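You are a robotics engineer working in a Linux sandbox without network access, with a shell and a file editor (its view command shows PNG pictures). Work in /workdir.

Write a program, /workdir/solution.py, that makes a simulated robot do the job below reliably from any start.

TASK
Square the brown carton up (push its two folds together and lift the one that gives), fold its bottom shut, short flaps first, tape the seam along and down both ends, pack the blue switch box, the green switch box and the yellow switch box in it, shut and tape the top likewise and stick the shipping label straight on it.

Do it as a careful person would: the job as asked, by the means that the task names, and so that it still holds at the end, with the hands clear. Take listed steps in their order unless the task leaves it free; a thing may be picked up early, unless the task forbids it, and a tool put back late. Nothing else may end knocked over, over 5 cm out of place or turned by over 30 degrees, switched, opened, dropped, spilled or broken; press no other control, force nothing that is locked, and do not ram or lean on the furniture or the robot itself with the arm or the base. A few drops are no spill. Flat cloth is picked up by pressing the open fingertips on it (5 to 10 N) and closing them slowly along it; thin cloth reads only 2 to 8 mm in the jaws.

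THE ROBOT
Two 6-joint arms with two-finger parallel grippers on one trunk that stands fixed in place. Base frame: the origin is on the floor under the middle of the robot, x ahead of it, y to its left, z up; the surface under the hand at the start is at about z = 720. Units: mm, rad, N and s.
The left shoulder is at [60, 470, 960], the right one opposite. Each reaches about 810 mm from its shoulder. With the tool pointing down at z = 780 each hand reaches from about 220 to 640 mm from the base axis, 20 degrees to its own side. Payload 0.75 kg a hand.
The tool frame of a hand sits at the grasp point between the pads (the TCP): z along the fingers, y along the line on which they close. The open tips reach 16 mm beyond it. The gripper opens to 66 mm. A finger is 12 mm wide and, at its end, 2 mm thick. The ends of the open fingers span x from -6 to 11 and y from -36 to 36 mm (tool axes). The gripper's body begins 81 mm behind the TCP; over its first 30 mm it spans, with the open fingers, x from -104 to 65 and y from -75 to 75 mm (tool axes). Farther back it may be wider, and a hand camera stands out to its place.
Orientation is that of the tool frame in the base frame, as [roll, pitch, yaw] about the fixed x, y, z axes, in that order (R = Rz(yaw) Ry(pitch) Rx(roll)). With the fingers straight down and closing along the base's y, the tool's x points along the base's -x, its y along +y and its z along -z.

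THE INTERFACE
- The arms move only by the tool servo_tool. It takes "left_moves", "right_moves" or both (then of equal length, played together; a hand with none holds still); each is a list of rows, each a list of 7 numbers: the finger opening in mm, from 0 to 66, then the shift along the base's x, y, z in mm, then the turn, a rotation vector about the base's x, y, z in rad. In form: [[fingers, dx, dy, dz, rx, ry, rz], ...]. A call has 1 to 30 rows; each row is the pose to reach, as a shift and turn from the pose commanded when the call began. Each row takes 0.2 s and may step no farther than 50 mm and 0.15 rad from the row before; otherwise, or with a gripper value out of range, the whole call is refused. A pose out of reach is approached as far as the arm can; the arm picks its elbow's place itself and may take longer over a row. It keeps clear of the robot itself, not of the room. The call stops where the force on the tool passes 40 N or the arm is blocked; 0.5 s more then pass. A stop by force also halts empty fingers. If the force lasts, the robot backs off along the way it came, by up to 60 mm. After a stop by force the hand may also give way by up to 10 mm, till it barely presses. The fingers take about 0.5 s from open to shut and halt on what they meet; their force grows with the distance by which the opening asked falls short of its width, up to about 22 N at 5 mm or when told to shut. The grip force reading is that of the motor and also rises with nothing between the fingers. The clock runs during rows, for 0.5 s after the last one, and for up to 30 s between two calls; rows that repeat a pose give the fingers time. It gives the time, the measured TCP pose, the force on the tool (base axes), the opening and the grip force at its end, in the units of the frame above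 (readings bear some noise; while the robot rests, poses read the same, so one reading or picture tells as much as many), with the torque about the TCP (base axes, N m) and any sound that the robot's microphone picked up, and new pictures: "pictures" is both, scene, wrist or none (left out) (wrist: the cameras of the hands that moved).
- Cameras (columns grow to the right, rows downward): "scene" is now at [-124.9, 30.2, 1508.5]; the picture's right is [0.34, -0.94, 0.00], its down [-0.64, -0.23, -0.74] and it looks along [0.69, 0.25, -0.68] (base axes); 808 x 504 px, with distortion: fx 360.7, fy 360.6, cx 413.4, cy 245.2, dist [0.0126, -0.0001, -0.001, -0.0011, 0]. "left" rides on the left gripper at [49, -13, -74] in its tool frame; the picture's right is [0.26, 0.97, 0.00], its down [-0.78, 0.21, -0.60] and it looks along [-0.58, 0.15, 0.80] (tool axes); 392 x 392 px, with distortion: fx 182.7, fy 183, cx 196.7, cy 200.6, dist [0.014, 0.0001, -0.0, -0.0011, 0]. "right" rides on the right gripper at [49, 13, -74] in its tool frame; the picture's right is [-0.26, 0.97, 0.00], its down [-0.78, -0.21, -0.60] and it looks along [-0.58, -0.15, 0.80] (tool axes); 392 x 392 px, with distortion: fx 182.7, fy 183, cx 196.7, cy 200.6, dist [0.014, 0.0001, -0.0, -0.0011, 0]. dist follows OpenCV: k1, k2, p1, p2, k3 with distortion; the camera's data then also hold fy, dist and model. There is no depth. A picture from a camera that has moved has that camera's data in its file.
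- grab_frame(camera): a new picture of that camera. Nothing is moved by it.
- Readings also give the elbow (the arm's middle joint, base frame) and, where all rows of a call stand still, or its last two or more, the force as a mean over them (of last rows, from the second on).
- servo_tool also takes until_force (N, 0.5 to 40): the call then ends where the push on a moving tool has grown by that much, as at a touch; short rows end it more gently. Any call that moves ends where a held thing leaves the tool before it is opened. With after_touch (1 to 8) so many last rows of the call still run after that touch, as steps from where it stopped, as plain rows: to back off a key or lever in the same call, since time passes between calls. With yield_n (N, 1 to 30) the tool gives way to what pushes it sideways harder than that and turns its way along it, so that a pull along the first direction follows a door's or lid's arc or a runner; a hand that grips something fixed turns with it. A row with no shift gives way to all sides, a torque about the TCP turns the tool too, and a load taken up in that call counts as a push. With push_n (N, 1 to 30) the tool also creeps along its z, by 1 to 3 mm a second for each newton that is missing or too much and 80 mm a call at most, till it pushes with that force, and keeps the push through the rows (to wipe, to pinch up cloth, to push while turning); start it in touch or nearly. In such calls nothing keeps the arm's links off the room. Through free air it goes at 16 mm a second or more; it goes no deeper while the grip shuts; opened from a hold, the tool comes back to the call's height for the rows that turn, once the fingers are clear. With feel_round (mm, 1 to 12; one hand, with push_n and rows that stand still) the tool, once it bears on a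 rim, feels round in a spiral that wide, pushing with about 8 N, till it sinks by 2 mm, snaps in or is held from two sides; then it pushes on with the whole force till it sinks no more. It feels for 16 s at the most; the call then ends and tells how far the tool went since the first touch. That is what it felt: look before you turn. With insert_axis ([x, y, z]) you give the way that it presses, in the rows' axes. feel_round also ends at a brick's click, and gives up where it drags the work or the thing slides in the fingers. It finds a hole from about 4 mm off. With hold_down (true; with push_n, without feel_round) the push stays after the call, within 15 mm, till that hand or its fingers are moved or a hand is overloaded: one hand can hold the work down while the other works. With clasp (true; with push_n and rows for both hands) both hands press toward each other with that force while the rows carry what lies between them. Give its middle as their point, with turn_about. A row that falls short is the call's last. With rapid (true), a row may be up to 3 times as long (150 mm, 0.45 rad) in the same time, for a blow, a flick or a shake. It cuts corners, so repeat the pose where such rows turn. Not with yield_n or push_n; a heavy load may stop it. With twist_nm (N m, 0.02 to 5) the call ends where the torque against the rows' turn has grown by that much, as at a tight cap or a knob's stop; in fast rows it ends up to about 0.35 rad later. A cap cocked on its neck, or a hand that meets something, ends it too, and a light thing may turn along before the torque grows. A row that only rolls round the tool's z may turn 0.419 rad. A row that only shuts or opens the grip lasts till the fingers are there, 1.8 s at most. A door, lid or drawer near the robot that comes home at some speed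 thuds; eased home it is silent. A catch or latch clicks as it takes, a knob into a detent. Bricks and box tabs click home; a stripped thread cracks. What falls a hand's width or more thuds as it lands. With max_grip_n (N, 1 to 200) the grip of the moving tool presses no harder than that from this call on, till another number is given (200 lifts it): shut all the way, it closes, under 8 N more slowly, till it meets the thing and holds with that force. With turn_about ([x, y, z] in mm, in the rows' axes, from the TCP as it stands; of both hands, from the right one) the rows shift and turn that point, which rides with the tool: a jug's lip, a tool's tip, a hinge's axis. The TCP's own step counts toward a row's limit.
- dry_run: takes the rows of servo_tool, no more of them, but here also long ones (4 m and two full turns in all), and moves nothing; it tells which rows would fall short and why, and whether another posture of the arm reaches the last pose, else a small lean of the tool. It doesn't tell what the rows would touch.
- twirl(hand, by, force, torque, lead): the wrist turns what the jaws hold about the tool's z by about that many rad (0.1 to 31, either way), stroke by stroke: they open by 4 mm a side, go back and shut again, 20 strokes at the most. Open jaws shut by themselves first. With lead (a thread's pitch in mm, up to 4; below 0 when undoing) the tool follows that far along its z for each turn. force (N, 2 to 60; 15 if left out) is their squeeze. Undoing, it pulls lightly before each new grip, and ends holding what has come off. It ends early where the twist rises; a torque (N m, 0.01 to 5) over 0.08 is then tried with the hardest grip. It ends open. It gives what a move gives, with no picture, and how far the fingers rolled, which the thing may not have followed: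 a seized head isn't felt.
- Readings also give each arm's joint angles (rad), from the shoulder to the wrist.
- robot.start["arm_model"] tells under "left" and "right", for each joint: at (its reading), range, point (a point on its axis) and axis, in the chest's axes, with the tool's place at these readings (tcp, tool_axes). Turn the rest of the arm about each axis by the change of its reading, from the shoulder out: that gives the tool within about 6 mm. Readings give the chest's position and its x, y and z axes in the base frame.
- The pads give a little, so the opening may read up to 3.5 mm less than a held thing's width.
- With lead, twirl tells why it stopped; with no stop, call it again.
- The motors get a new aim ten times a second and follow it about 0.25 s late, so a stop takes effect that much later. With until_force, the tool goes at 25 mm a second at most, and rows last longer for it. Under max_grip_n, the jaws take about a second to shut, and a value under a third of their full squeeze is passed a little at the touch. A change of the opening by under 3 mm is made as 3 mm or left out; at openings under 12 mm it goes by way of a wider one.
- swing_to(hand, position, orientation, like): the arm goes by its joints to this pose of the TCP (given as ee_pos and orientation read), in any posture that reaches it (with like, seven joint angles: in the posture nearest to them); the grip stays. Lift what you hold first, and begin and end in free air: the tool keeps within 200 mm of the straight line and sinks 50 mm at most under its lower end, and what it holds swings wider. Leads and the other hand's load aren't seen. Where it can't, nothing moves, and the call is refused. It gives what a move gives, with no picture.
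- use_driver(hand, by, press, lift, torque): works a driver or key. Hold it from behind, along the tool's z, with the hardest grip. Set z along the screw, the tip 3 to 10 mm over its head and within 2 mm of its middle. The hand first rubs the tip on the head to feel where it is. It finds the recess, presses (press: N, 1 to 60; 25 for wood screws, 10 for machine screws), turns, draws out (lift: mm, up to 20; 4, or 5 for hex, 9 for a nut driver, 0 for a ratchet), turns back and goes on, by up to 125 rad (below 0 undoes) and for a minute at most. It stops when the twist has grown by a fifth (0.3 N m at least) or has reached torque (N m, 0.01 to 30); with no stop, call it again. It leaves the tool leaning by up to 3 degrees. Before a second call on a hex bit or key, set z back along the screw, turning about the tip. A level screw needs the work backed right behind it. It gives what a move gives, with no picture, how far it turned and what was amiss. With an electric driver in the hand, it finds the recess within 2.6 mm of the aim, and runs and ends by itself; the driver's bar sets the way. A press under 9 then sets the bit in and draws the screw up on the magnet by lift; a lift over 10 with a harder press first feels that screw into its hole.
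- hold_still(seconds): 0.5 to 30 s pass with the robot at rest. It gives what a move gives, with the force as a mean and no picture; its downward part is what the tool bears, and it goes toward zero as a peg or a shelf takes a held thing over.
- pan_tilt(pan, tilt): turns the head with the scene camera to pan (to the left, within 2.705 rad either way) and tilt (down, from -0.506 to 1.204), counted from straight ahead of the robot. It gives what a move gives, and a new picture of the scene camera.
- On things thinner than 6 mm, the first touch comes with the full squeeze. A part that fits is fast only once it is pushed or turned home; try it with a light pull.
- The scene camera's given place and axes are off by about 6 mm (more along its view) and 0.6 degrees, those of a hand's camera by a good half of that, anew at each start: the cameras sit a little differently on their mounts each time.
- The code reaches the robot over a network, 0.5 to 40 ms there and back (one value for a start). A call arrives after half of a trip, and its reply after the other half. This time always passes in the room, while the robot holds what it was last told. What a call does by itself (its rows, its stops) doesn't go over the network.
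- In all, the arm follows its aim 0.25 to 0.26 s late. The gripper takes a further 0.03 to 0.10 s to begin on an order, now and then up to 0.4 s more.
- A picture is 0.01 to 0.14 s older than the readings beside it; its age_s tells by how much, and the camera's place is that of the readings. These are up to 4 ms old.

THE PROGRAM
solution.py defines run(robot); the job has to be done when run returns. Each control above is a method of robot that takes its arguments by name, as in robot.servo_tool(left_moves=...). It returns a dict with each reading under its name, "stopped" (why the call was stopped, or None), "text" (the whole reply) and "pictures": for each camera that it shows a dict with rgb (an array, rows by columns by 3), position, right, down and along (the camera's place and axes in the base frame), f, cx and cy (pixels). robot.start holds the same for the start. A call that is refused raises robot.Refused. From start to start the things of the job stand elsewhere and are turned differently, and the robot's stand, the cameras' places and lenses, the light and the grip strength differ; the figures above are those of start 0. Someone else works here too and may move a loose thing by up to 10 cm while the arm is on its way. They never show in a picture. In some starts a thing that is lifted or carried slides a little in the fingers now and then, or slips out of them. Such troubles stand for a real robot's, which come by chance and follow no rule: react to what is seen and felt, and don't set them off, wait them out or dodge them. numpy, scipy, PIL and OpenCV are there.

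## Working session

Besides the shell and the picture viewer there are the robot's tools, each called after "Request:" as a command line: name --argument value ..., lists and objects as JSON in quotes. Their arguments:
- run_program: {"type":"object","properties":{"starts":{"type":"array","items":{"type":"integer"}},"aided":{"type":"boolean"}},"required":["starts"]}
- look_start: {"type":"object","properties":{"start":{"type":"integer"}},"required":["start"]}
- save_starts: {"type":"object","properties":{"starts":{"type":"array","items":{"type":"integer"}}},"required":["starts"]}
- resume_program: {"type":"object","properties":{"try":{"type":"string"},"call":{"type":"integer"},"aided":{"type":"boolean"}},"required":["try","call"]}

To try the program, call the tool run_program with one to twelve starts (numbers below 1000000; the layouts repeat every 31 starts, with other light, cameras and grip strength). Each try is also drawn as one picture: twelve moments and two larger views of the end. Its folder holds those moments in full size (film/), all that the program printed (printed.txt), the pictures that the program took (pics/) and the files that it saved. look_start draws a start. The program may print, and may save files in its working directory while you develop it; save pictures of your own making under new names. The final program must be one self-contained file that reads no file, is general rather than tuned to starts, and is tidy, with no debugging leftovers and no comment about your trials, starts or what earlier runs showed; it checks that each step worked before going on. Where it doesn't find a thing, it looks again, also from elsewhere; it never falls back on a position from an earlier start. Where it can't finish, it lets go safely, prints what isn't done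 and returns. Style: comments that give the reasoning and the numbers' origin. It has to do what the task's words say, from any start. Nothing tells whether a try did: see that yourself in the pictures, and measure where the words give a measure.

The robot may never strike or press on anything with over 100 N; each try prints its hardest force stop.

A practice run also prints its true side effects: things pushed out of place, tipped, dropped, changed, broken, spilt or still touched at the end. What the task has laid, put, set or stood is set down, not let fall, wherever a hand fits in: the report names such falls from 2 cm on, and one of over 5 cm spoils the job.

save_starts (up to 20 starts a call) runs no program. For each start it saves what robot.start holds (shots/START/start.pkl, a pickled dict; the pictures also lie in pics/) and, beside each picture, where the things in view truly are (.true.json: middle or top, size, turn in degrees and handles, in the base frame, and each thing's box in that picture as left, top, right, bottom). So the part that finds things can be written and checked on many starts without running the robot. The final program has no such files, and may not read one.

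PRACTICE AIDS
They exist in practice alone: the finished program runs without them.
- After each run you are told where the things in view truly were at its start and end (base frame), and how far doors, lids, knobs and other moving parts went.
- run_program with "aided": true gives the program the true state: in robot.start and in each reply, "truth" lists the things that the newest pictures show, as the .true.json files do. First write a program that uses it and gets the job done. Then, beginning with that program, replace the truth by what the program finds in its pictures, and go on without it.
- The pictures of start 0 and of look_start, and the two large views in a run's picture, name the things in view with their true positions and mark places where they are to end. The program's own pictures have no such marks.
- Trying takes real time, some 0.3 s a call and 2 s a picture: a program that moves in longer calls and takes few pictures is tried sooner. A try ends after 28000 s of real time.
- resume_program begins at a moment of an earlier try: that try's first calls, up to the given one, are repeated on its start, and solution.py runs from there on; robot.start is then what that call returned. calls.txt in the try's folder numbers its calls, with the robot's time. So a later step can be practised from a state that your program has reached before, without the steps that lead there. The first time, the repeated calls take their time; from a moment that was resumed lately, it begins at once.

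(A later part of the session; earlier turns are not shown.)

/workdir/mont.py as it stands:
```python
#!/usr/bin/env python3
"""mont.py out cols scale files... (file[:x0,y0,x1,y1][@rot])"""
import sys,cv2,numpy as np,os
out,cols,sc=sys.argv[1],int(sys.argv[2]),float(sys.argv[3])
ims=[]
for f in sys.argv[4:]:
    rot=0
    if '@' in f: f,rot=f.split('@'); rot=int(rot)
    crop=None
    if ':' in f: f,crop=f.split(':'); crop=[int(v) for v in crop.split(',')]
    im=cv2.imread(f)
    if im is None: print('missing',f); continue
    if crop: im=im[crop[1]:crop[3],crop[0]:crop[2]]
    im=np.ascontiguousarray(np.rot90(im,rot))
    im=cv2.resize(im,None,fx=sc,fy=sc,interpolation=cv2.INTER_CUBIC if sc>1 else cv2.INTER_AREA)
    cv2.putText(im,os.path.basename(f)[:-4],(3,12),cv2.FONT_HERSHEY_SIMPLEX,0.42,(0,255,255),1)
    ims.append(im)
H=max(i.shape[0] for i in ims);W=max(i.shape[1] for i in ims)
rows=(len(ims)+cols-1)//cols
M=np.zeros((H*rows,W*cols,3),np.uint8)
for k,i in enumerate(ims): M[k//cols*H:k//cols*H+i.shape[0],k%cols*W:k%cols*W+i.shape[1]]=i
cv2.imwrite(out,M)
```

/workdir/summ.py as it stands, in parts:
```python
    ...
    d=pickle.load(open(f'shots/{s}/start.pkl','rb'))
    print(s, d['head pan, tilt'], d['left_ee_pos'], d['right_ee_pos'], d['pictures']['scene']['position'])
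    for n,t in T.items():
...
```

View /workdir/v/a.png

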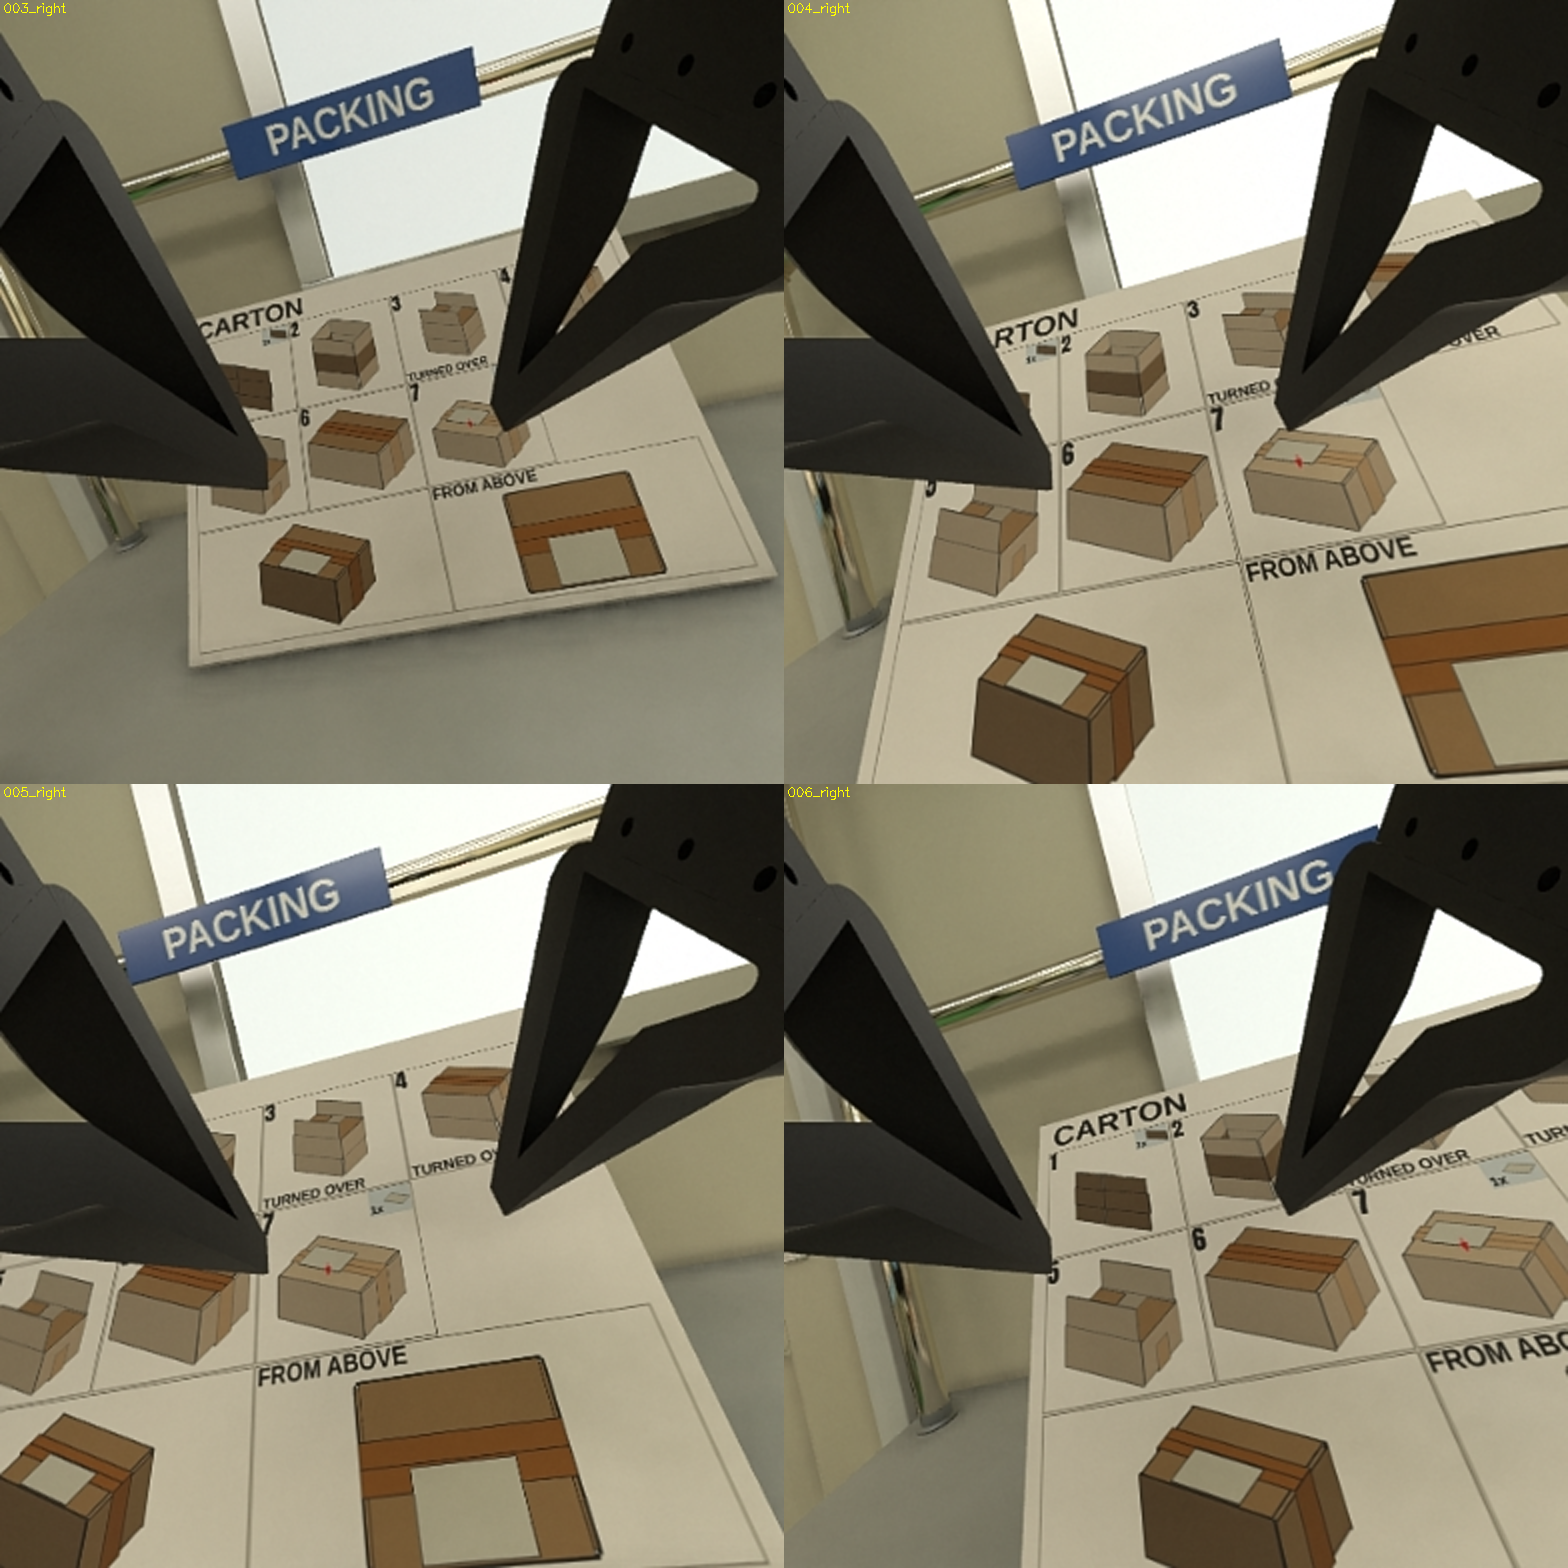

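View /workdir/v/b.png

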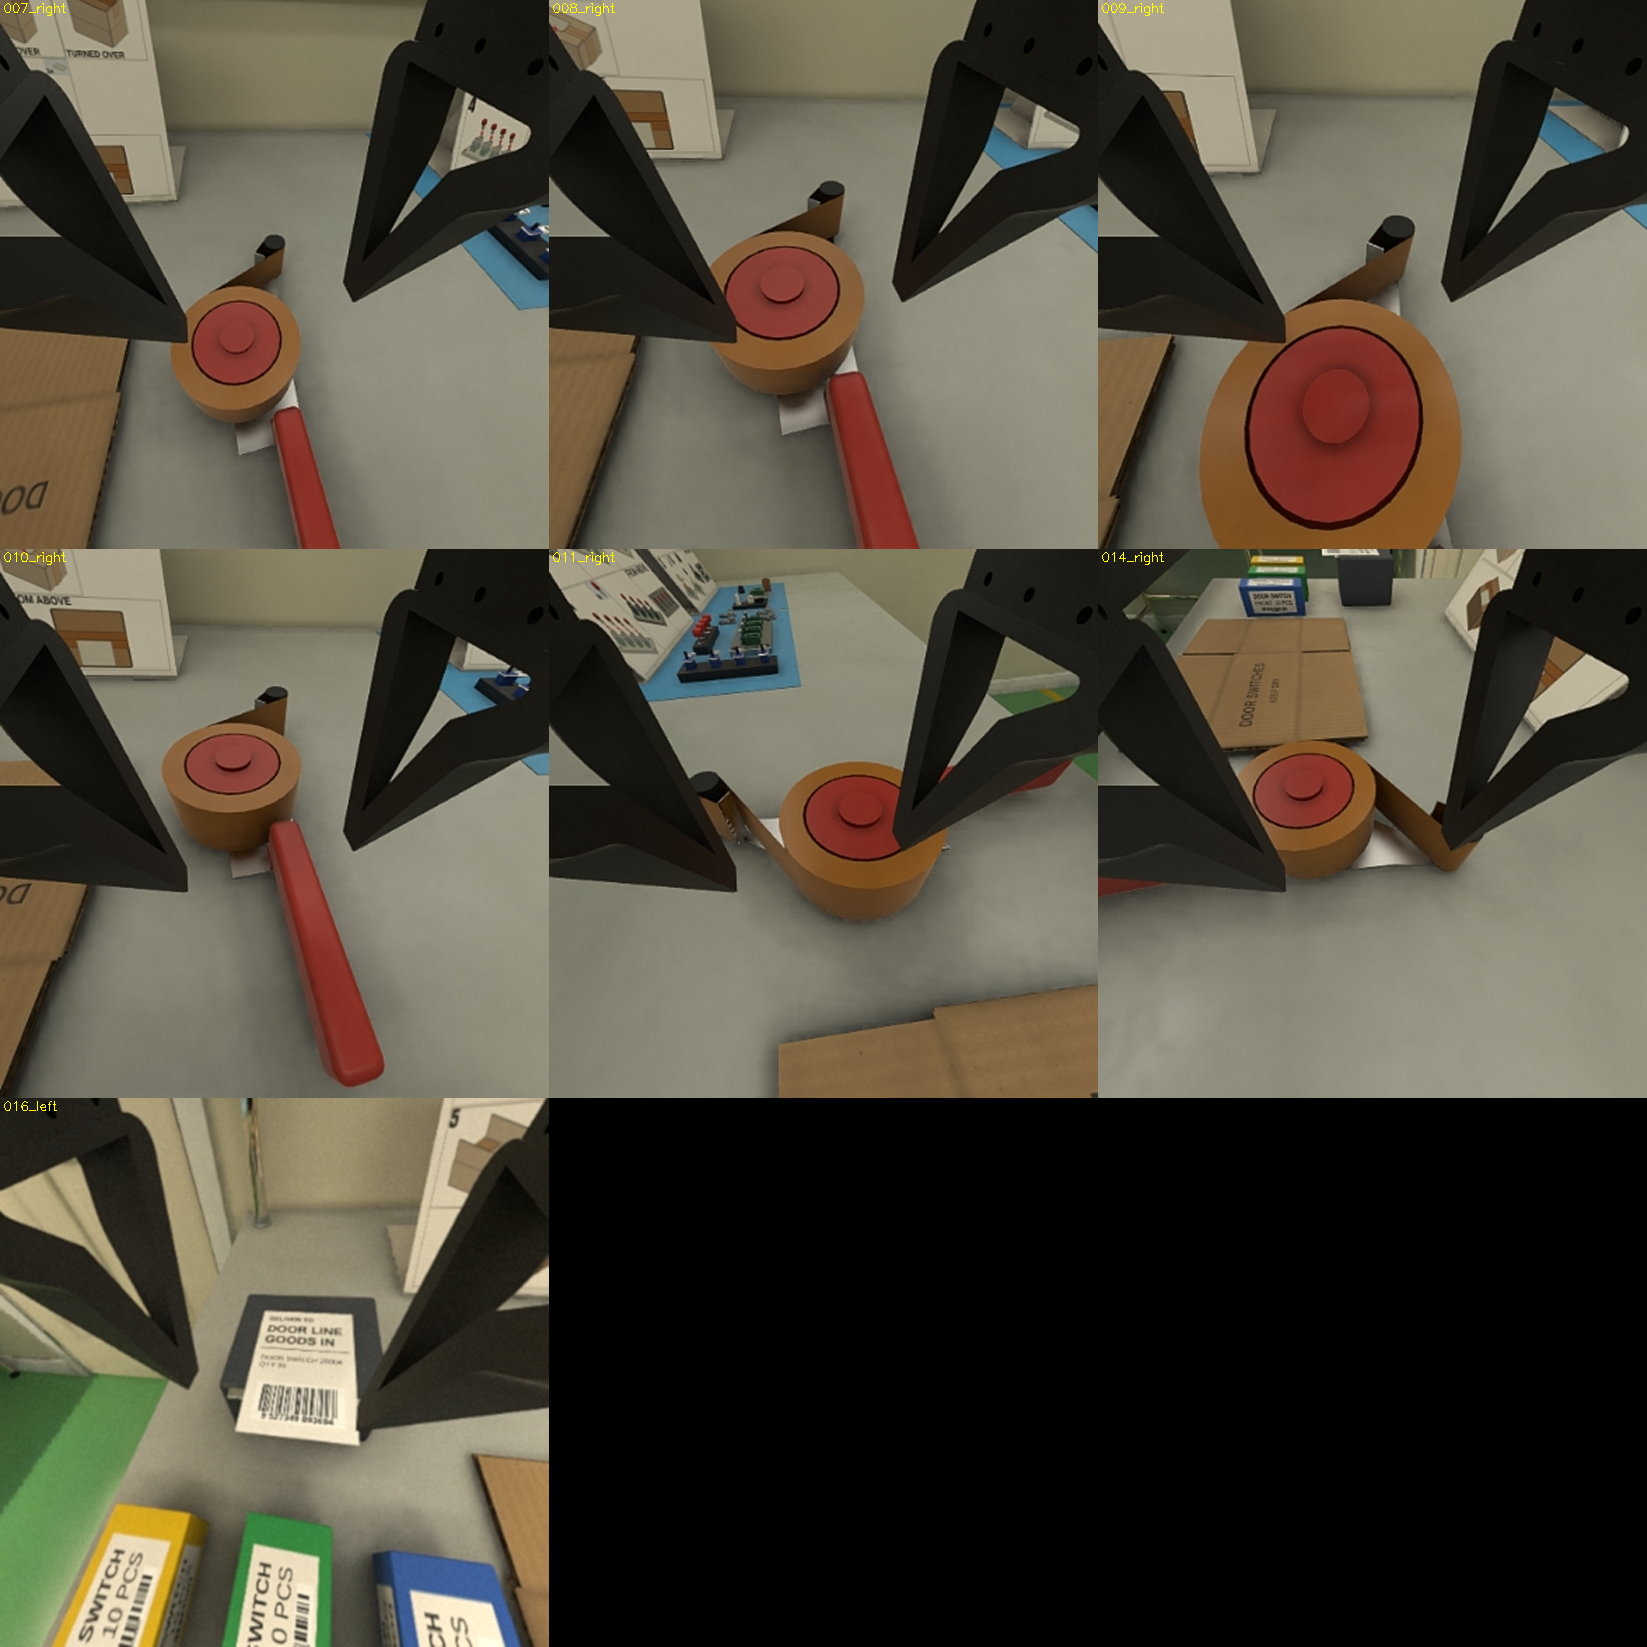

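View /workdir/runs/004_start15/film.png

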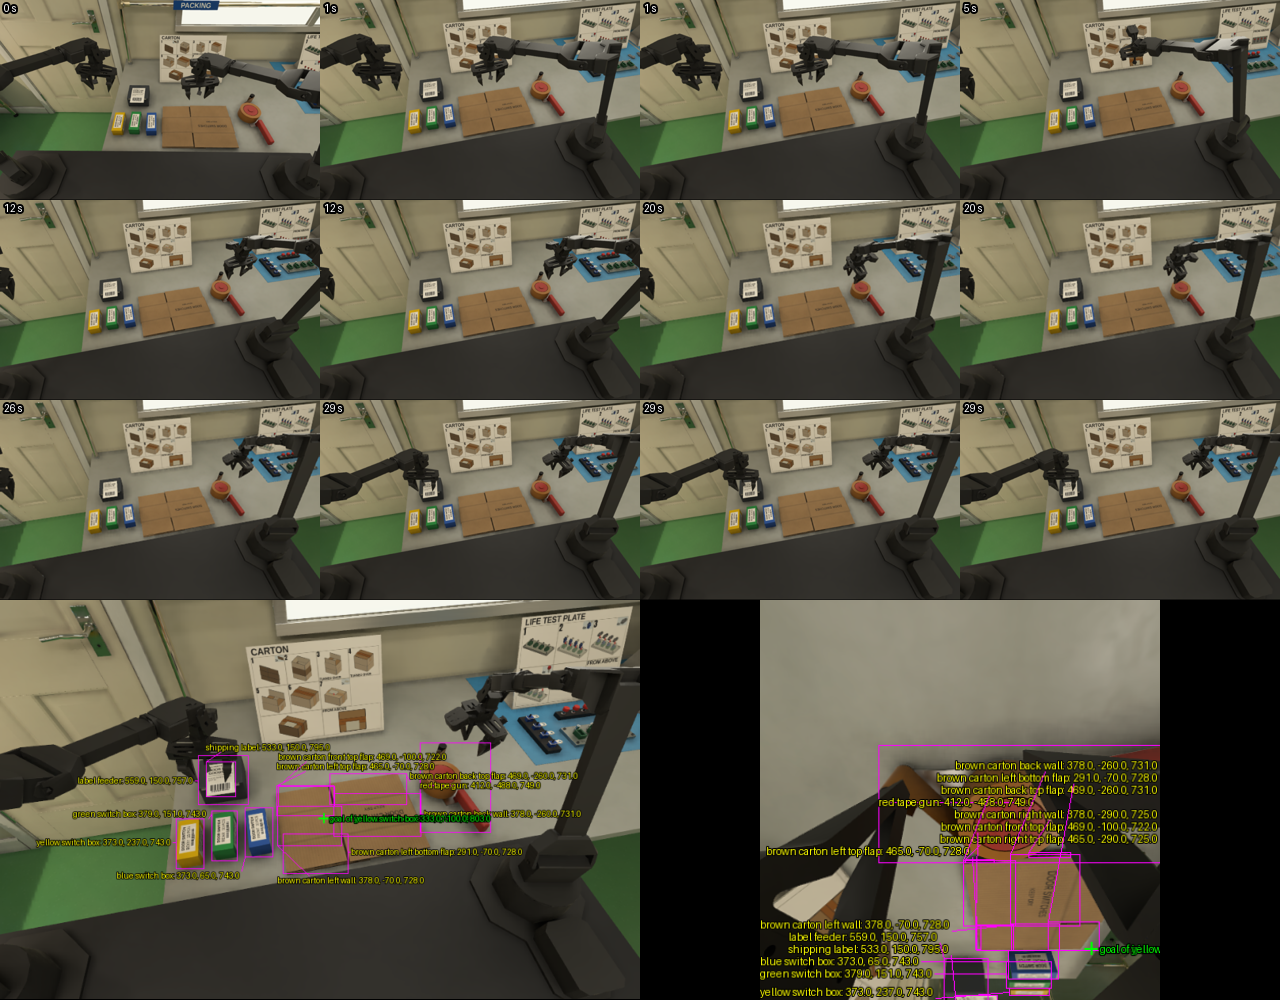

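```bash
cd /workdir/dev; cat > kin.py <<'E'
import numpy as np
from scipy.spatial.transform import Rotation as Rot
SIDE={'left':1,'right':-1}
UP=np.array([0,0,1.])
def unit(v):
    v=np.asarray(v,float); return v/np.linalg.norm(v)
def rot(axis,a): return Rot.from_rotvec(unit(axis)*a).as_matrix()
def Rx(a): c,s=np.cos(a),np.sin(a); return np.array([[1,0,0],[0,c,-s],[0,s,c]])
def Ry(a): c,s=np.cos(a),np.sin(a); return np.array([[c,0,s],[0,1,0],[-s,0,c]])
def Rz(a): c,s=np.cos(a),np.sin(a); return np.array([[c,-s,0],[s,c,0],[0,0,1]])
def rv(R): return Rot.from_matrix(R).as_rotvec()
def rm(v): return Rot.from_rotvec(v).as_matrix()
def Rof(rpy): return Rot.from_euler('xyz', rpy).as_matrix()
def frame(z, xhint):
    z=unit(z); x=np.array(xhint,float); x=unit(x-z*(x@z))
    return np.column_stack([x,np.cross(z,x),z])
TOOL0=np.array([[0,0,1.],[0,1,0],[-1,0,0]])  # tool axes in the last link (x forward)
UPPER=np.array([59.55,0,300.]); FORE=300.; HAND=199.7
LO=np.array([-3.054,-1.815,0.035,-3.054,-1.833,-3.054]); HI=np.array([3.054,1.222,3.107,3.054,2.199,3.054])
def shoulder(h): return np.array([60,470.*SIDE[h],960])
def q6(q): q=np.asarray(q,float); return q[[0,1,3,4,5,6]] if len(q)==7 else q
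def chain(h,q):
    q=q6(q); s=-SIDE[h]; p=shoulder(h)
    R=Rz(s*q[0]); P=[p,p]; A=[s*UP,R[:,1]]
    R=R@Ry(q[1]); p=p+R@UPPER; P+=[p]; A+=[R[:,1]]
    R=R@Ry(q[2]-np.pi/2); p=p+R[:,0]*FORE; P+=[p]; A+=[s*R[:,0]]
    R=R@Rx(s*q[3]); P+=[p]; A+=[R[:,1]]
    R=R@Ry(q[4]); P+=[p]; A+=[s*R[:,0]]
    R=R@Rx(s*q[5])
    return p+R[:,0]*HAND, R@TOOL0, np.array(P), np.array(A)
def fk(h,q): return chain(h,q)[:2]
def jac(h,q):
    p,R,P,A=chain(h,q)
    return np.vstack([np.cross(A,p-P).T,A.T])
def ik(h,p,R,near=None):
    """joint angles (elbow up), or None"""
    s=-SIDE[h]; w=np.asarray(p,float)-R[:,2]*HAND-shoulder(h)
    yaw=np.arctan2(w[1],w[0]); r=np.hypot(w[0],w[1]); d=np.hypot(r,w[2]); U=np.linalg.norm(UPPER)
    if d>U+FORE-0.01 or d<30: return None
    a=np.arccos((U*U+d*d-FORE**2)/(2*U*d)); b=np.arccos((U*U+FORE**2-d*d)/(2*U*FORE))
    off=np.arctan2(UPPER[0],UPPER[2])
    q2=np.arctan2(r,w[2])-a-off; q3=np.pi-b+off
    M=(Rz(yaw)@Ry(q2+q3-np.pi/2)).T@R@TOOL0.T
    q5=np.arccos(np.clip(M[0,0],-1,1)); q4=np.arctan2(M[1,0],-M[2,0]); q6_=np.arctan2(M[0,1],M[0,2])
    wrap=lambda x:(x+np.pi)%(2*np.pi)-np.pi
    sols=[np.array([s*yaw,q2,q3,s*q4,q5,s*q6_]),np.array([s*yaw,q2,q3,wrap(s*q4+np.pi),-q5,wrap(s*q6_+np.pi)])]
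    ref=np.array([0,0,0,0,1,0.]) if near is None else q6(near)
    return min(sols,key=lambda q:np.abs(q-ref)[3:].sum() if near is not None else abs(q[3]))
def margin(q): return -9 if q is None else float(np.min(np.minimum(q-LO,HI-q)))
if __name__=='__main__':
    import pickle
    for s in range(0,31,6):
        d=pickle.load(open(f'/workdir/shots/{s}/start.pkl','rb'))
        for h in SIDE:
            m=d['arm_model'][h]; p,R=fk(h,m['at'])
            print(np.round(p-np.array(m['tcp'])-[0,0,960],2),np.round(rv(R@np.array(m['tool_axes'])),4),np.round(ik(h,p,R)-q6(m['at']),5))
E
python3 kin.py
cat > /workdir/dev/bot.py <<'E'
import numpy as np, pickle, os, time, json
from kin import *
np.set_printoptions(suppress=True,precision=2,linewidth=200)
class Bot:
    def __init__(s,robot,state=None):
        s.r=robot; s.last=robot.start; s.n=0; s.log=[]
        s.g={h:66. for h in SIDE}; s.cmd={h:s.pose(h) for h in SIDE}
        s.verbose=True; s.mem={}
        if state:
            t,n=state
            import glob
            f=glob.glob(f'/workdir/runs/{t}*/state_{n:03d}.pkl')[0]
            s.g,s.cmd,s.mem=pickle.load(open(f,'rb')); s.n=n
    def pose(s,h): return np.array(s.last[h+'_ee_pos'],float), Rof(s.last[h+'_orientation'])
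    def q(s,h): return q6(s.last[h+'_joint angles'])
    def F(s,h): return np.array(s.last[h+'_ft_force'])
    def done(s,r,what=''):
        s.n+=1
        if 'left_ee_pos' in r: s.last=r
        pickle.dump((s.g,s.cmd,s.mem),open(f'state_{s.n:03d}.pkl','wb'))
        rec={k:v for k,v in r.items() if k not in('pictures','text')}; rec['n']=s.n; rec['cmd']=dict(s.cmd); rec['what']=what
        rec['cams']={c:{k:v for k,v in p.items() if k!='rgb'} for c,p in r.get('pictures',{}).items()}
        s.log.append(rec); pickle.dump(s.log,open('log.pkl','wb'))
        return r
    def call(s,name,**kw): return s.done(getattr(s.r,name)(**kw),name)
    def path(s,paths,pic='none',step=30,astep=0.1,hold=0,**kw):
        """paths: hand -> list of (p,R[,g]); waypoints are played together"""
        K=len(next(iter(paths.values()))); rows={h:[] for h in paths}
        cur={h:(*s.cmd[h],s.g[h]) for h in paths}
        for k in range(K):
            nxt={}; n=1
            for h in paths:
                w=paths[h][k]; p=cur[h][0] if w[0] is None else np.array(w[0],float); R=cur[h][1] if w[1] is None else w[1]
                nxt[h]=(p,R,w[2] if len(w)>2 else cur[h][2])
                n=max(n,int(np.ceil(np.linalg.norm(p-cur[h][0])/step)),int(np.ceil(np.linalg.norm(rv(R@cur[h][1].T))/astep)))
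            for h in paths:
                p0,R0,g0=cur[h]; p,R,g=nxt[h]; v=rv(R@R0.T)
                rows[h]+=[(p0+(p-p0)*i/n,rm(v*i/n)@R0,g) for i in range(1,n+1)]
            cur=nxt
        for h in paths: rows[h]+=[rows[h][-1]]*hold
        N=len(rows[h]); 
        for h in paths:
            q=s.q(h)
            for w in rows[h]:
                q2=ik(h,w[0],w[1],q)
                if margin(q2)<0: print('   !! out of reach',h,w[0],q2); break
                q=q2
        for a in range(0,N,30):
            args={}
            for h in paths:
                p0,R0=s.cmd[h]
                args[h+'_moves']=[[float(g),*map(float,p-p0),*map(float,rv(R@R0.T))] for p,R,g in rows[h][a:a+30]]
            t=time.time()
            r=s.r.servo_tool(**args,pictures=pic if a+30>=N else 'none',**kw)
            s.last=r
            for h in paths:
                w=rows[h][a:a+30][-1]; s.cmd[h]=w[:2]; s.g[h]=w[2]
                if r['stopped']: s.cmd[h]=s.pose(h)
            s.done(r)
            if s.verbose:
                for h in paths:
                    p,R=s.pose(h)
                    print(f"#{s.n} t{r['time_s']} {h[0]} p{np.round(p,1)} e{np.round(p-s.cmd[h][0],1)} a{np.round(np.degrees(rv(R@s.cmd[h][1].T)),1)} F{s.F(h)} w{r[h+'_grip_width']} q{s.q(h)}",r['stopped'] or '',r.get('sound') or '')
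            if r['stopped']: break
        return r
    def go(s,h,p=None,R=None,g=None,**kw):
        return s.path({h:[(p,R) if g is None else (p,R,g)]},**kw)
    def go2(s,L,Rr,**kw): return s.path({'left':[L],'right':[Rr]},**kw)
    def by(s,h,d,**kw): return s.go(h,s.cmd[h][0]+np.array(d,float),**kw)
    def grip(s,h,g,**kw): return s.go(h,g=g,hold=kw.pop('hold',0),**kw)
    def truth(s,*names):
        for t in s.last.get('truth') or []:
            if not names or any(n in t['name'] for n in names):
                print('    T',t['name'].replace('brown carton','c'),t.get('centre',t.get('top')),*[f'{k}={t[k]}' for k in('yaw','tilt','now') if k in t])
def lean(az,el,roll=0):
    """tool z pointing toward azimuth az (deg), el deg below horizontal; camera side down; roll about z"""
    return Rz(np.radians(az))@Ry(np.radians(el))@Rx(np.radians(roll))@TOOL0
CAM={'left':(np.array([49,-13,-74.]),unit([-0.58,0.15,0.80])),'right':(np.array([49,13,-74.]),unit([-0.58,-0.15,0.80]))}
def look_at(h,target,R,dist):
    c,a=CAM[h]; return np.array(target,float)-R@a*dist-R@c
E
cat > /workdir/solution.py <<'E'
import sys; sys.path.insert(0,'/workdir/dev')
from bot import *
def run(robot):
    b=Bot(robot)
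    b.call('pan_tilt',pan=-0.2,tilt=0.9)
    b.go('left',[330,350,1000],lean(0,90))
    T=np.array([550,-480,750.])
    h='right'
    b.go(h,[400,-480,950],lean(0,90))
    # roller close-ups
    for R,d,off in [(lean(0,90),150,(0,0,0)),(lean(0,90),135,(0,0,-10)),(lean(180,110,180),170,(0,0,0))]:
        p=look_at(h,T+off,R,d); p[2]=max(p[2],805); b.go(h,p,R,pic='wrist')
    for az in (-45,-90,-135):
        R=lean(az,90); p=look_at(h,T,R,140); p[2]=max(p[2],805); b.go(h,p,R,pic='wrist')
    b.go(h,[500,-480,880],lean(0,90))
    for az in (45,90,135,165):
        R=lean(az,90); p=look_at(h,T,R,140); p[2]=max(p[2],805); b.go(h,p,R,pic='wrist')
    # straight-down camera
    b.go(h,[450,-480,900],lean(0,90))
    for X,d in ((550,120),(470,200),(380,200),(420,300)):
        R=lean(0,127); b.go(h,look_at(h,[X,-480,760],R,d),R,pic='wrist')
    b.go(h,[450,-400,900],lean(-90,90))
    for X in (550,400):
        R=lean(-90,65); b.go(h,[X,-400,775],R,pic='wrist')
    b.go(h,[450,-400,900],lean(-90,90),pic='scene')
E
```

```text
[0.   0.06 0.06] [ 0.      0.0007 -0.0007] [ 0.  0.  0.  0. -0. -0.]
[-0.09  0.03  0.01] [-0.0001  0.0008  0.0007] [ 0. -0.  0. -0. -0.  0.]
[-0.08 -0.01  0.04] [-0.      0.0008 -0.0007] [ 0.  0.  0. -0. -0.  0.]
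[-0.08  0.04  0.01] [-0.      0.0009  0.0008] [ 0. -0. -0.  0.  0.  0.]
[-0.12 -0.06  0.1 ] [-0.0001  0.0007 -0.0009] [-0.  0. -0. -0.  0.  0.]
[-0.12 -0.02  0.  ] [0.     0.0009 0.0009] [ 0. -0.  0.  0.  0.  0.]
[-0.11 -0.06  0.05] [-0.      0.0009 -0.0009] [ 0. -0.  0. -0. -0. -0.]
[-0.06 -0.01 -0.  ] [-0.      0.0009  0.0007] [ 0.  0. -0.  0.  0.  0.]
[-0.13 -0.04  0.11] [ 0.      0.0008 -0.0009] [ 0.  0.  0.  0. -0.  0.]
[-0.04 -0.09  0.06] [-0.0001  0.0009  0.0007] [ 0.  0. -0. -0.  0.  0.]
[-0.05 -0.01  0.05] [ 0.      0.0008 -0.0008] [ 0. -0.  0.  0. -0.  0.]
[-0.13  0.03  0.02] [0.     0.0009 0.0009] [ 0.  0. -0. -0.  0.  0.]
```

Request:
run_program --starts '[15]' --aided true

```text
start 15: the program ran to its end; ended at 51 s after 23 calls; force stops 0; side effects: none; picture: runs/005_start15/film.png
truly, at the start (base frame, mm): blue switch box middle [373.0, 65.0, 743.0], turned 2.0 degrees; brown carton inside top [333.0, -100.0, 803.0], turned -90.0 degrees; green switch box middle [379.0, 151.0, 743.0], turned -1.0 degrees; yellow switch box middle [373.0, 237.0, 743.0], turned 1.0 degrees; shipping label middle [533.0, 150.0, 795.0], turned -90.0 degrees; brown carton left wall middle [378.0, -70.0, 728.0], turned to 2.0 degrees (shut 90.0, open 0.0); brown carton back wall middle [378.0, -260.0, 731.0], turned to 178.0 degrees (shut 90.0, open 0.0); brown carton front top flap middle [469.0, -100.0, 722.0], turned to 0.0 degrees (shut 90.0, open 0.0); brown carton left top flap middle [465.0, -70.0, 728.0], turned to 0.0 degrees (shut 90.0, open 0.0); brown carton left bottom flap middle [291.0, -70.0, 728.0], turned to 0.0 degrees (shut 90.0, open 0.0); brown carton front bottom flap middle [287.0, -100.0, 722.0], turned to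 0.0 degrees (shut 90.0, open 0.0); brown carton back top flap middle [469.0, -260.0, 731.0], turned to 0.0 degrees (shut 90.0, open 0.0); brown carton back bottom flap middle [287.0, -260.0, 731.0], turned to 0.0 degrees (shut 90.0, open 0.0); label feeder middle [559.0, 150.0, 757.0], turned -90.0 degrees; red tape gun middle [412.0, -488.0, 749.0], turned 6.0 degrees; leaflet middle [817.0, -180.0, 853.0], turned -90.0 degrees
truly, at the end (base frame, mm): blue switch box middle [373.0, 65.0, 743.0], turned 2.0 degrees; brown carton inside top [333.0, -100.0, 803.0], turned -90.0 degrees; green switch box middle [379.0, 151.0, 743.0], turned -1.0 degrees; yellow switch box middle [373.0, 237.0, 743.0], turned 1.0 degrees; shipping label middle [533.0, 150.0, 795.0], turned -90.0 degrees; red tape gun middle [412.0, -488.0, 749.0], turned 6.0 degrees; brown carton back top flap middle [469.0, -260.0, 731.0], turned to 0.0 degrees (shut 90.0, open 0.0); brown carton back wall middle [378.0, -260.0, 731.0], turned to 178.0 degrees (shut 90.0, open 0.0); brown carton back bottom flap middle [287.0, -260.0, 731.0], turned to 0.0 degrees (shut 90.0, open 0.0); brown carton front top flap middle [469.0, -100.0, 722.0], turned to 0.0 degrees (shut 90.0, open 0.0); brown carton left top flap middle [465.0, -70.0, 728.0], turned to 0.0 degrees (shut 90.0, open 0.0); brown carton left wall middle [378.0, -70.0, 728.0], turned to 2.0 degrees (shut 90.0, open 0.0); brown carton front bottom flap middle [287.0, -100.0, 722.0], turned to 0.0 degrees (shut 90.0, open 0.0); label feeder middle [559.0, 150.0, 757.0], turned -90.0 degrees; brown carton left bottom flap middle [291.0, -70.0, 728.0], turned to 0.0 degrees (shut 90.0, open 0.0); leaflet middle [817.0, -180.0, 853.0],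 turned -90.0 degrees
truly, parts that move: brown carton left wall turns from 90 (shut) to 0 (open) degrees: 2 at the start, 2 to 2 on the way, 2 at the end; brown carton back wall turns from 90 (shut) to 0 (open) degrees: 178 at the start, 178 to 178 on the way, 178 at the end; brown carton front top flap turns from 90 (shut) to 0 (open) degrees: 0 at the start, 0 to 0 on the way, 0 at the end; brown carton left top flap turns from 90 (shut) to 0 (open) degrees: 0 at the start, 0 to 0 on the way, 0 at the end; brown carton left bottom flap turns from 90 (shut) to 0 (open) degrees: 0 at the start, 0 to 0 on the way, 0 at the end; brown carton front bottom flap turns from 90 (shut) to 0 (open) degrees: 0 at the start, 0 to 0 on the way, 0 at the end; brown carton back top flap turns from 90 (shut) to 0 (open) degrees: 0 at the start, 0 to 0 on the way, 0 at the end; brown carton back bottom flap turns from 90 (shut) to 0 (open) degrees: 0 at the start, 0 to 0 on the way, 0 at the end
]  
#6 t9.4 r p[ 479.4 -467.   802.2] e[-2.7  0.5 -2.8] a[0.8 1.2 0.2] F[ 3.5  0.1 -1.2] w65.9 q[ 0.    0.36  2.08  0.04  0.38 -0.04]  
#7 t11.7 r p[ 529.6 -449.9  806.8] e[-3.3  1.6  1.8] a[-0.2 -0.5  0.2] F[-3.7  0.1  0.8] w65.9 q[ 0.04  0.6   1.56 -0.    0.97  0.83]  
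#8 t13.9 r p[ 553.9 -446.9  806.6] e[-4.1  0.9  1.6] a[-0.9 -0.   0.2] F[-4.6 -0.8 -0.4] w65.9 q[ 0.05  0.68  1.42 -0.02  1.05  1.63]  
#9 t16.0 r p[ 574.9 -460.9  806.2] e[-3.6  2.   1.2] a[-1.3  1.   0.4] F[-4.4 -0.6  0. ] w65.9 q[ 0.03  0.76  1.27 -0.02  1.13  2.38]  
#10 t21.4 r p[ 499.8 -478.4  874.9] e[-0.2  1.6 -5.1] a[ 0.6  0.8 -0.2] F[ 4.4 -0.5 -0.6] w65.9 q[-0.02  0.41  1.63  0.01  1.11 -0.03]  
#11 t23.6 r p[ 515.3 -494.5  807.4] e[-6.2  2.6  2.4] a[ 1.1  1.1 -0.3] F[-3.1  0.9  1.7] w65.9 q[-0.06  0.58  1.6   0.02  0.98 -0.85]  
#12 t25.7 r p[ 539.1 -508.9  806.7] e[-2.9  3.3  1.7] a[ 0.9  1.8 -0.4] F[-4.   0.3  0.3] w65.9 q[-0.09  0.66  1.46  0.01  1.06 -1.66]  
#13 t27.9 r p[ 563.8 -507.8  806.6] e[-3.3  0.7  1.6] a[ 0.1  2.  -0.6] F[-4.9 -0.5  0.4] w65.9 q[-0.07  0.73  1.31 -0.    1.13 -2.42]  
#14 t29.6 r p[ 575.6 -495.   806.3] e[-3.5  1.1  1.3] a[-0.5  2.  -0.5] F[-4.4  0.5  0.7] w65.9 q[-0.04  0.77  1.24 -0.01  1.17 -2.91]  
#15 t36.0 r p[ 450.9 -478.8  898. ] e[ 0.9  1.2 -2. ] a[ 0.7  0.2 -0.1] F[ 4.5 -0.2 -0.7] w65.9 q[-0.03  0.23  1.83  0.01  1.09 -0.04]  
   !! out of reach right [ 546.79 -474.99  790.03] None
#16 t38.1 r p[ 541.8 -474.6  795.1] e[-5.   0.4  5.1] a[ 0.6 -1.3 -0.5] F[ 0.5 -1.   0.4] w65.9 q[-0.01  1.22  0.51  0.01  2.03 -0.01]  
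#17 t39.5 r p[ 461.5 -462.5  866.2] e[-6.7  0.5 -2.9] a[ 0.4  0.4 -0.3] F[ 5.   0.1 -1.1] w65.9 q[0.01 0.74 1.23 0.02 1.83 0.01]  
#18 t40.7 r p[ 374.4 -462.3  871.7] e[-3.8  0.7  2.6] a[ 0.5 -0.3 -0.5] F[ 4.  -0.3 -0.8] w65.9 q[0.01 0.46 1.71 0.02 1.61 0.01]  
#19 t42.0 r p[ 415.4 -448.1  969.3] e[-4.7 -0.1  1.3] a[ 0.3 -0.6 -0.4] F[-2.  -0.5 -0.7] w65.9 q[0.04 0.45 1.37 0.04 1.96 0.05]  
#20 t46.0 r p[ 445.8 -399.4  902.2] e[-4.2  0.6  2.2] a[-2.   1.1  0.2] F[ 3.4  0.5 -0.7] w65.9 q[ 0.2   0.24  1.8  -0.03  1.13  1.78]  
#21 t47.7 r p[ 541.8 -400.3  779.3] e[-8.2 -0.3  4.3] a[-1.7  0.4  0.6] F[-4.4 -1.1  0.7] w65.9 q[ 0.32  0.81  1.35 -0.47  1.19  2.1 ]  
#22 t49.5 r p[ 394.2 -401.6  777.8] e[-5.8 -1.6  2.8] a[-2.5  0.7  0.2] F[ 2.3  1.  -2.9] w65.9 q[ 0.45  0.49  2.01 -0.54  0.94  2.4 ]  
#23 t51.0 r p[ 441.7 -400.8  897.5] e[-8.3 -0.8 -2.5] a[-2.7  1.1 -0.2] F[ 0.4  0.3 -1.2] w65.9 q[ 0.2   0.24  1.82 -0.04  1.11  1.8 ]
```

```bash
cd /workdir; P=runs/005_start15/pics; ls $P | grep png | tr '\n' ' '; ./mont.py v/a.png 4 1 $(ls $P/*_right.png | tail -n +2 | sed 's/$/@2/')
```

```text
000_left.png 000_right.png 000_scene.png 001_scene.png 004_right.png 006_right.png 007_right.png 008_right.png 009_right.png 011_right.png 014_right.png 015_right.png 016_right.png 018_right.png 021_right.png 022_right.png 023_right.png 024_right.png 027_right.png 029_right.png 030_scene.png 
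```

View /workdir/v/a.png

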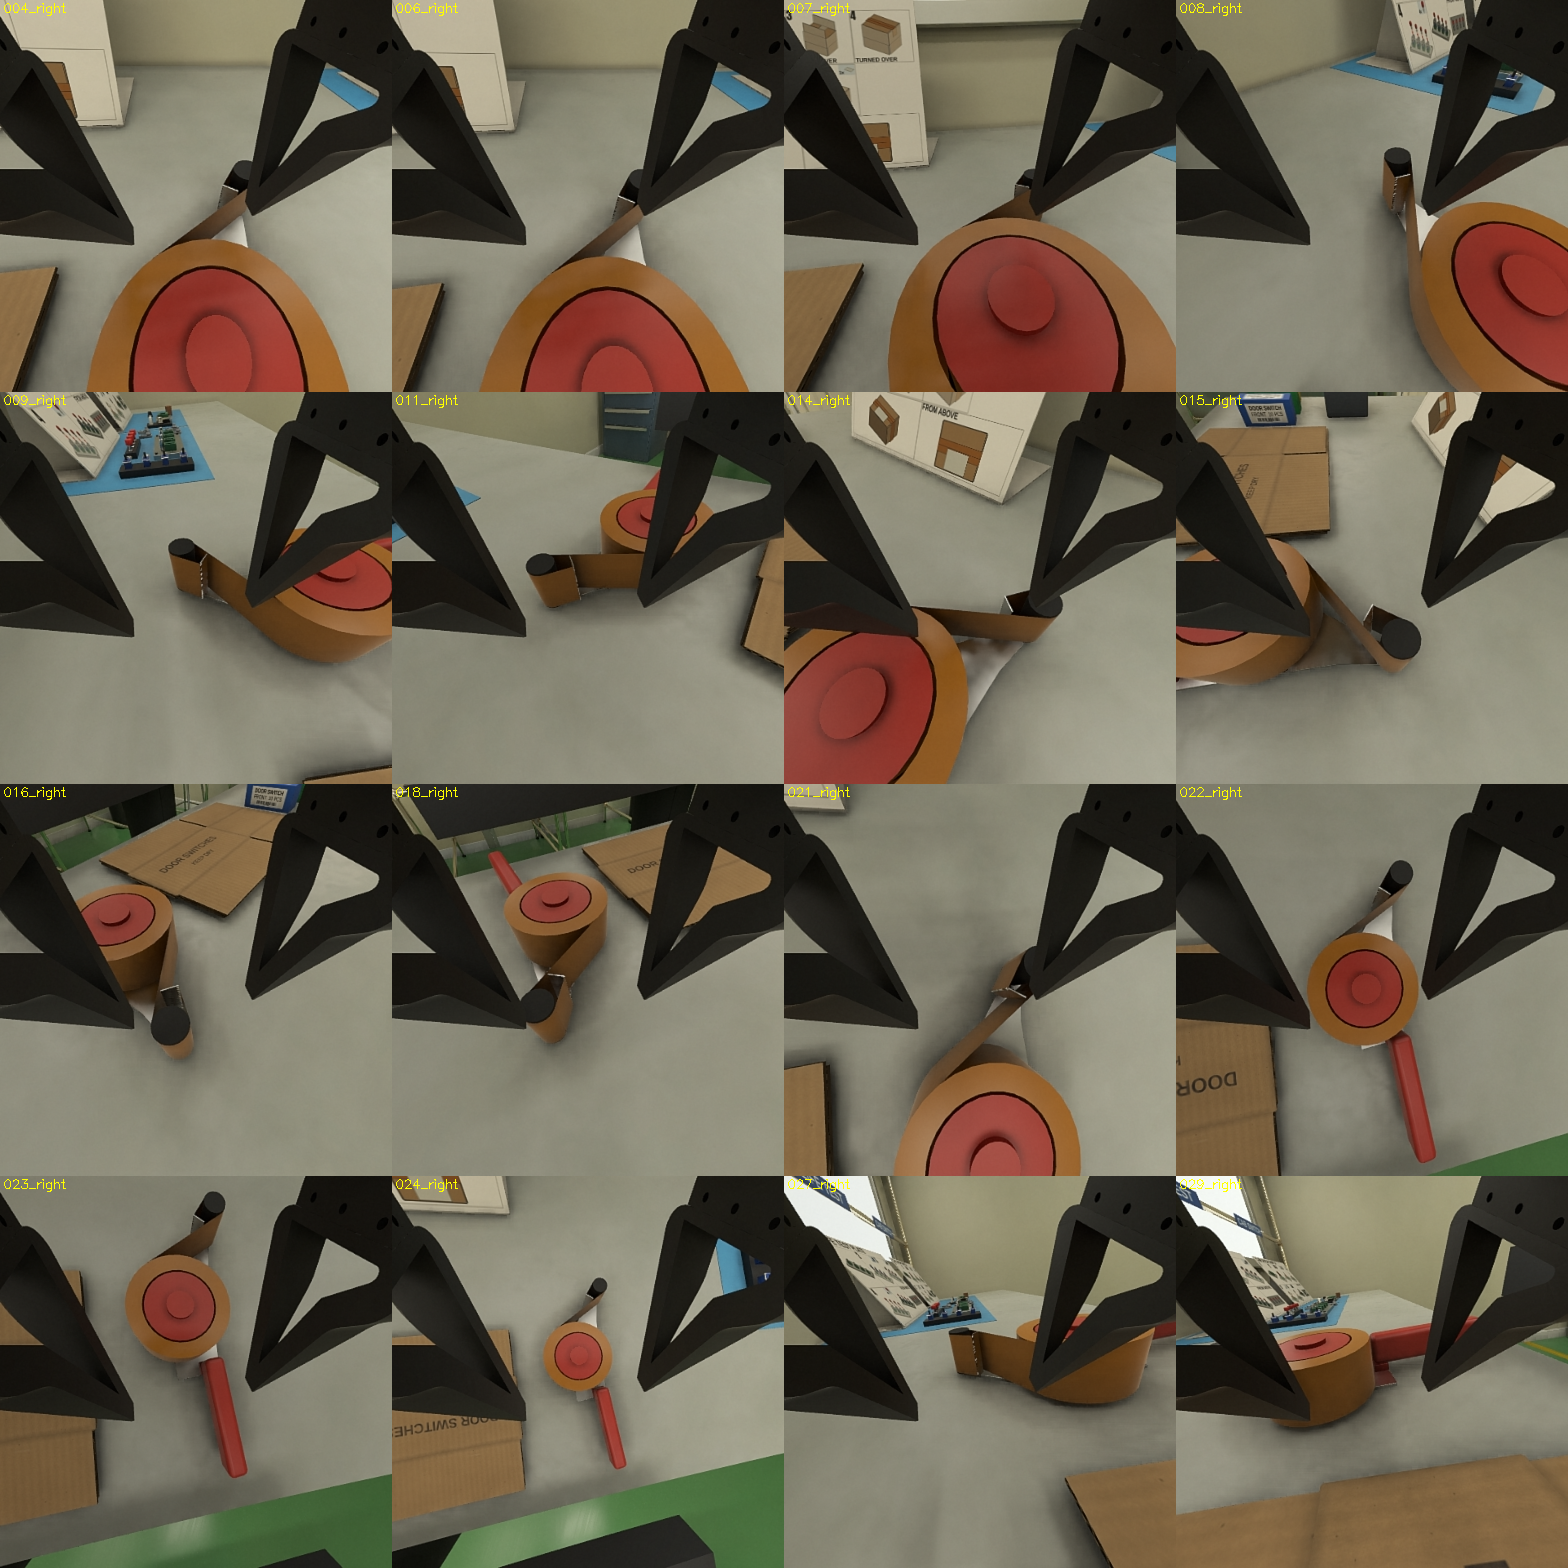

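```bash
cd /workdir; cat > dev/cam.py <<'E'
import numpy as np, cv2, json
from kin import *
class Cam:
    def __init__(s,d):
        s.p=np.array(d['position'],float); R=np.column_stack([d['right'],d['down'],d['along']])
        U,_,V=np.linalg.svd(R); s.R=U@V
        s.f=np.array([d['f'],d.get('fy',d['f'])]); s.c=np.array([d['cx'],d['cy']]); s.k=np.array(d.get('dist',[0]*5),float)
        s.rgb=d.get('rgb')
    def distort(s,xy):
        x,y=xy[...,0],xy[...,1]; r2=np.minimum(x*x+y*y,9); k1,k2,p1,p2,k3=s.k; g=1+r2*(k1+r2*(k2+r2*k3))
        return np.stack([x*g+2*p1*x*y+p2*(r2+2*x*x),y*g+p1*(r2+2*y*y)+2*p2*x*y],-1)
    def proj(s,P):
        Q=(np.asarray(P,float)-s.p)@s.R
        return s.distort(Q[...,:2]/np.maximum(Q[...,2:],1e-3))*s.f+s.c
    def ray(s,uv):
        t=(np.asarray(uv,float)-s.c)/s.f; xy=t.copy()
        for _ in range(6): xy=xy+t-s.distort(xy)
        return np.concatenate([xy,np.ones(xy.shape[:-1]+(1,))],-1)@s.R.T
    def hit(s,uv,z):
        d=s.ray(uv); return s.p+d*((z-s.p[2])/d[...,2:])
    def ortho(s,x0,x1,y0,y1,z,res=1.0):
        xs=np.arange(x1,x0,-res); ys=np.arange(y1,y0,-res)
        P=np.stack([*np.meshgrid(xs,ys,indexing='ij'),np.full((len(xs),len(ys)),z)],-1)
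        uv=s.proj(P).astype(np.float32)
        return cv2.remap(s.rgb,uv[...,0],uv[...,1],cv2.INTER_CUBIC)
def load(f):
    d=json.load(open(f+'.json')); d['rgb']=cv2.imread(f+'.png')[:,:,::-1].copy(); return Cam(d)
def grid(im,x1,y1,res,step=20):
    im=im.copy(); H,W=im.shape[:2]; o=im.copy()
    for x in np.arange(np.floor(x1/step)*step,x1-H*res,-step):
        r=int(round((x1-x)/res)); cv2.line(o,(0,r),(W,r),(0,255,255),1); cv2.putText(im,f'{x:.0f}',(0,r),0,0.35,(0,0,255),1)
    for y in np.arange(np.floor(y1/step)*step,y1-W*res,-step):
        c=int(round((y1-y)/res)); cv2.line(o,(c,0),(c,H),(0,255,255),1); cv2.putText(im,f'{y:.0f}',(c-12,10),0,0.35,(0,0,255),1)
    return cv2.addWeighted(im,0.8,o,0.2,0)
E
cd dev; python3 - <<'E'
from cam import *
P='/workdir/runs/005_start15/pics/'
ims=[]
for f,z in (('022_right',774),('023_right',774),('015_right',774),('030_scene',774)):
    c=load(P+f); ims.append(grid(c.ortho(240,600,-560,-400,z,0.4),600,-400,0.4))
cv2.imwrite('../v/a.png',np.hstack(ims)[:,:,::-1])
E
cd ..; P=runs/005_start15/pics; ./mont.py v/b.png 3 4 $P/015_right.png:130,90,250,210@2 $P/016_right.png:160,100,280,220@2 $P/009_right.png:140,160,260,280@2 $P/011_right.png:170,150,290,270@2 $P/027_right.png:140,150,260,270@2  $P/029_right.png:130,150,250,270@2
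```

```text
(no output)
```

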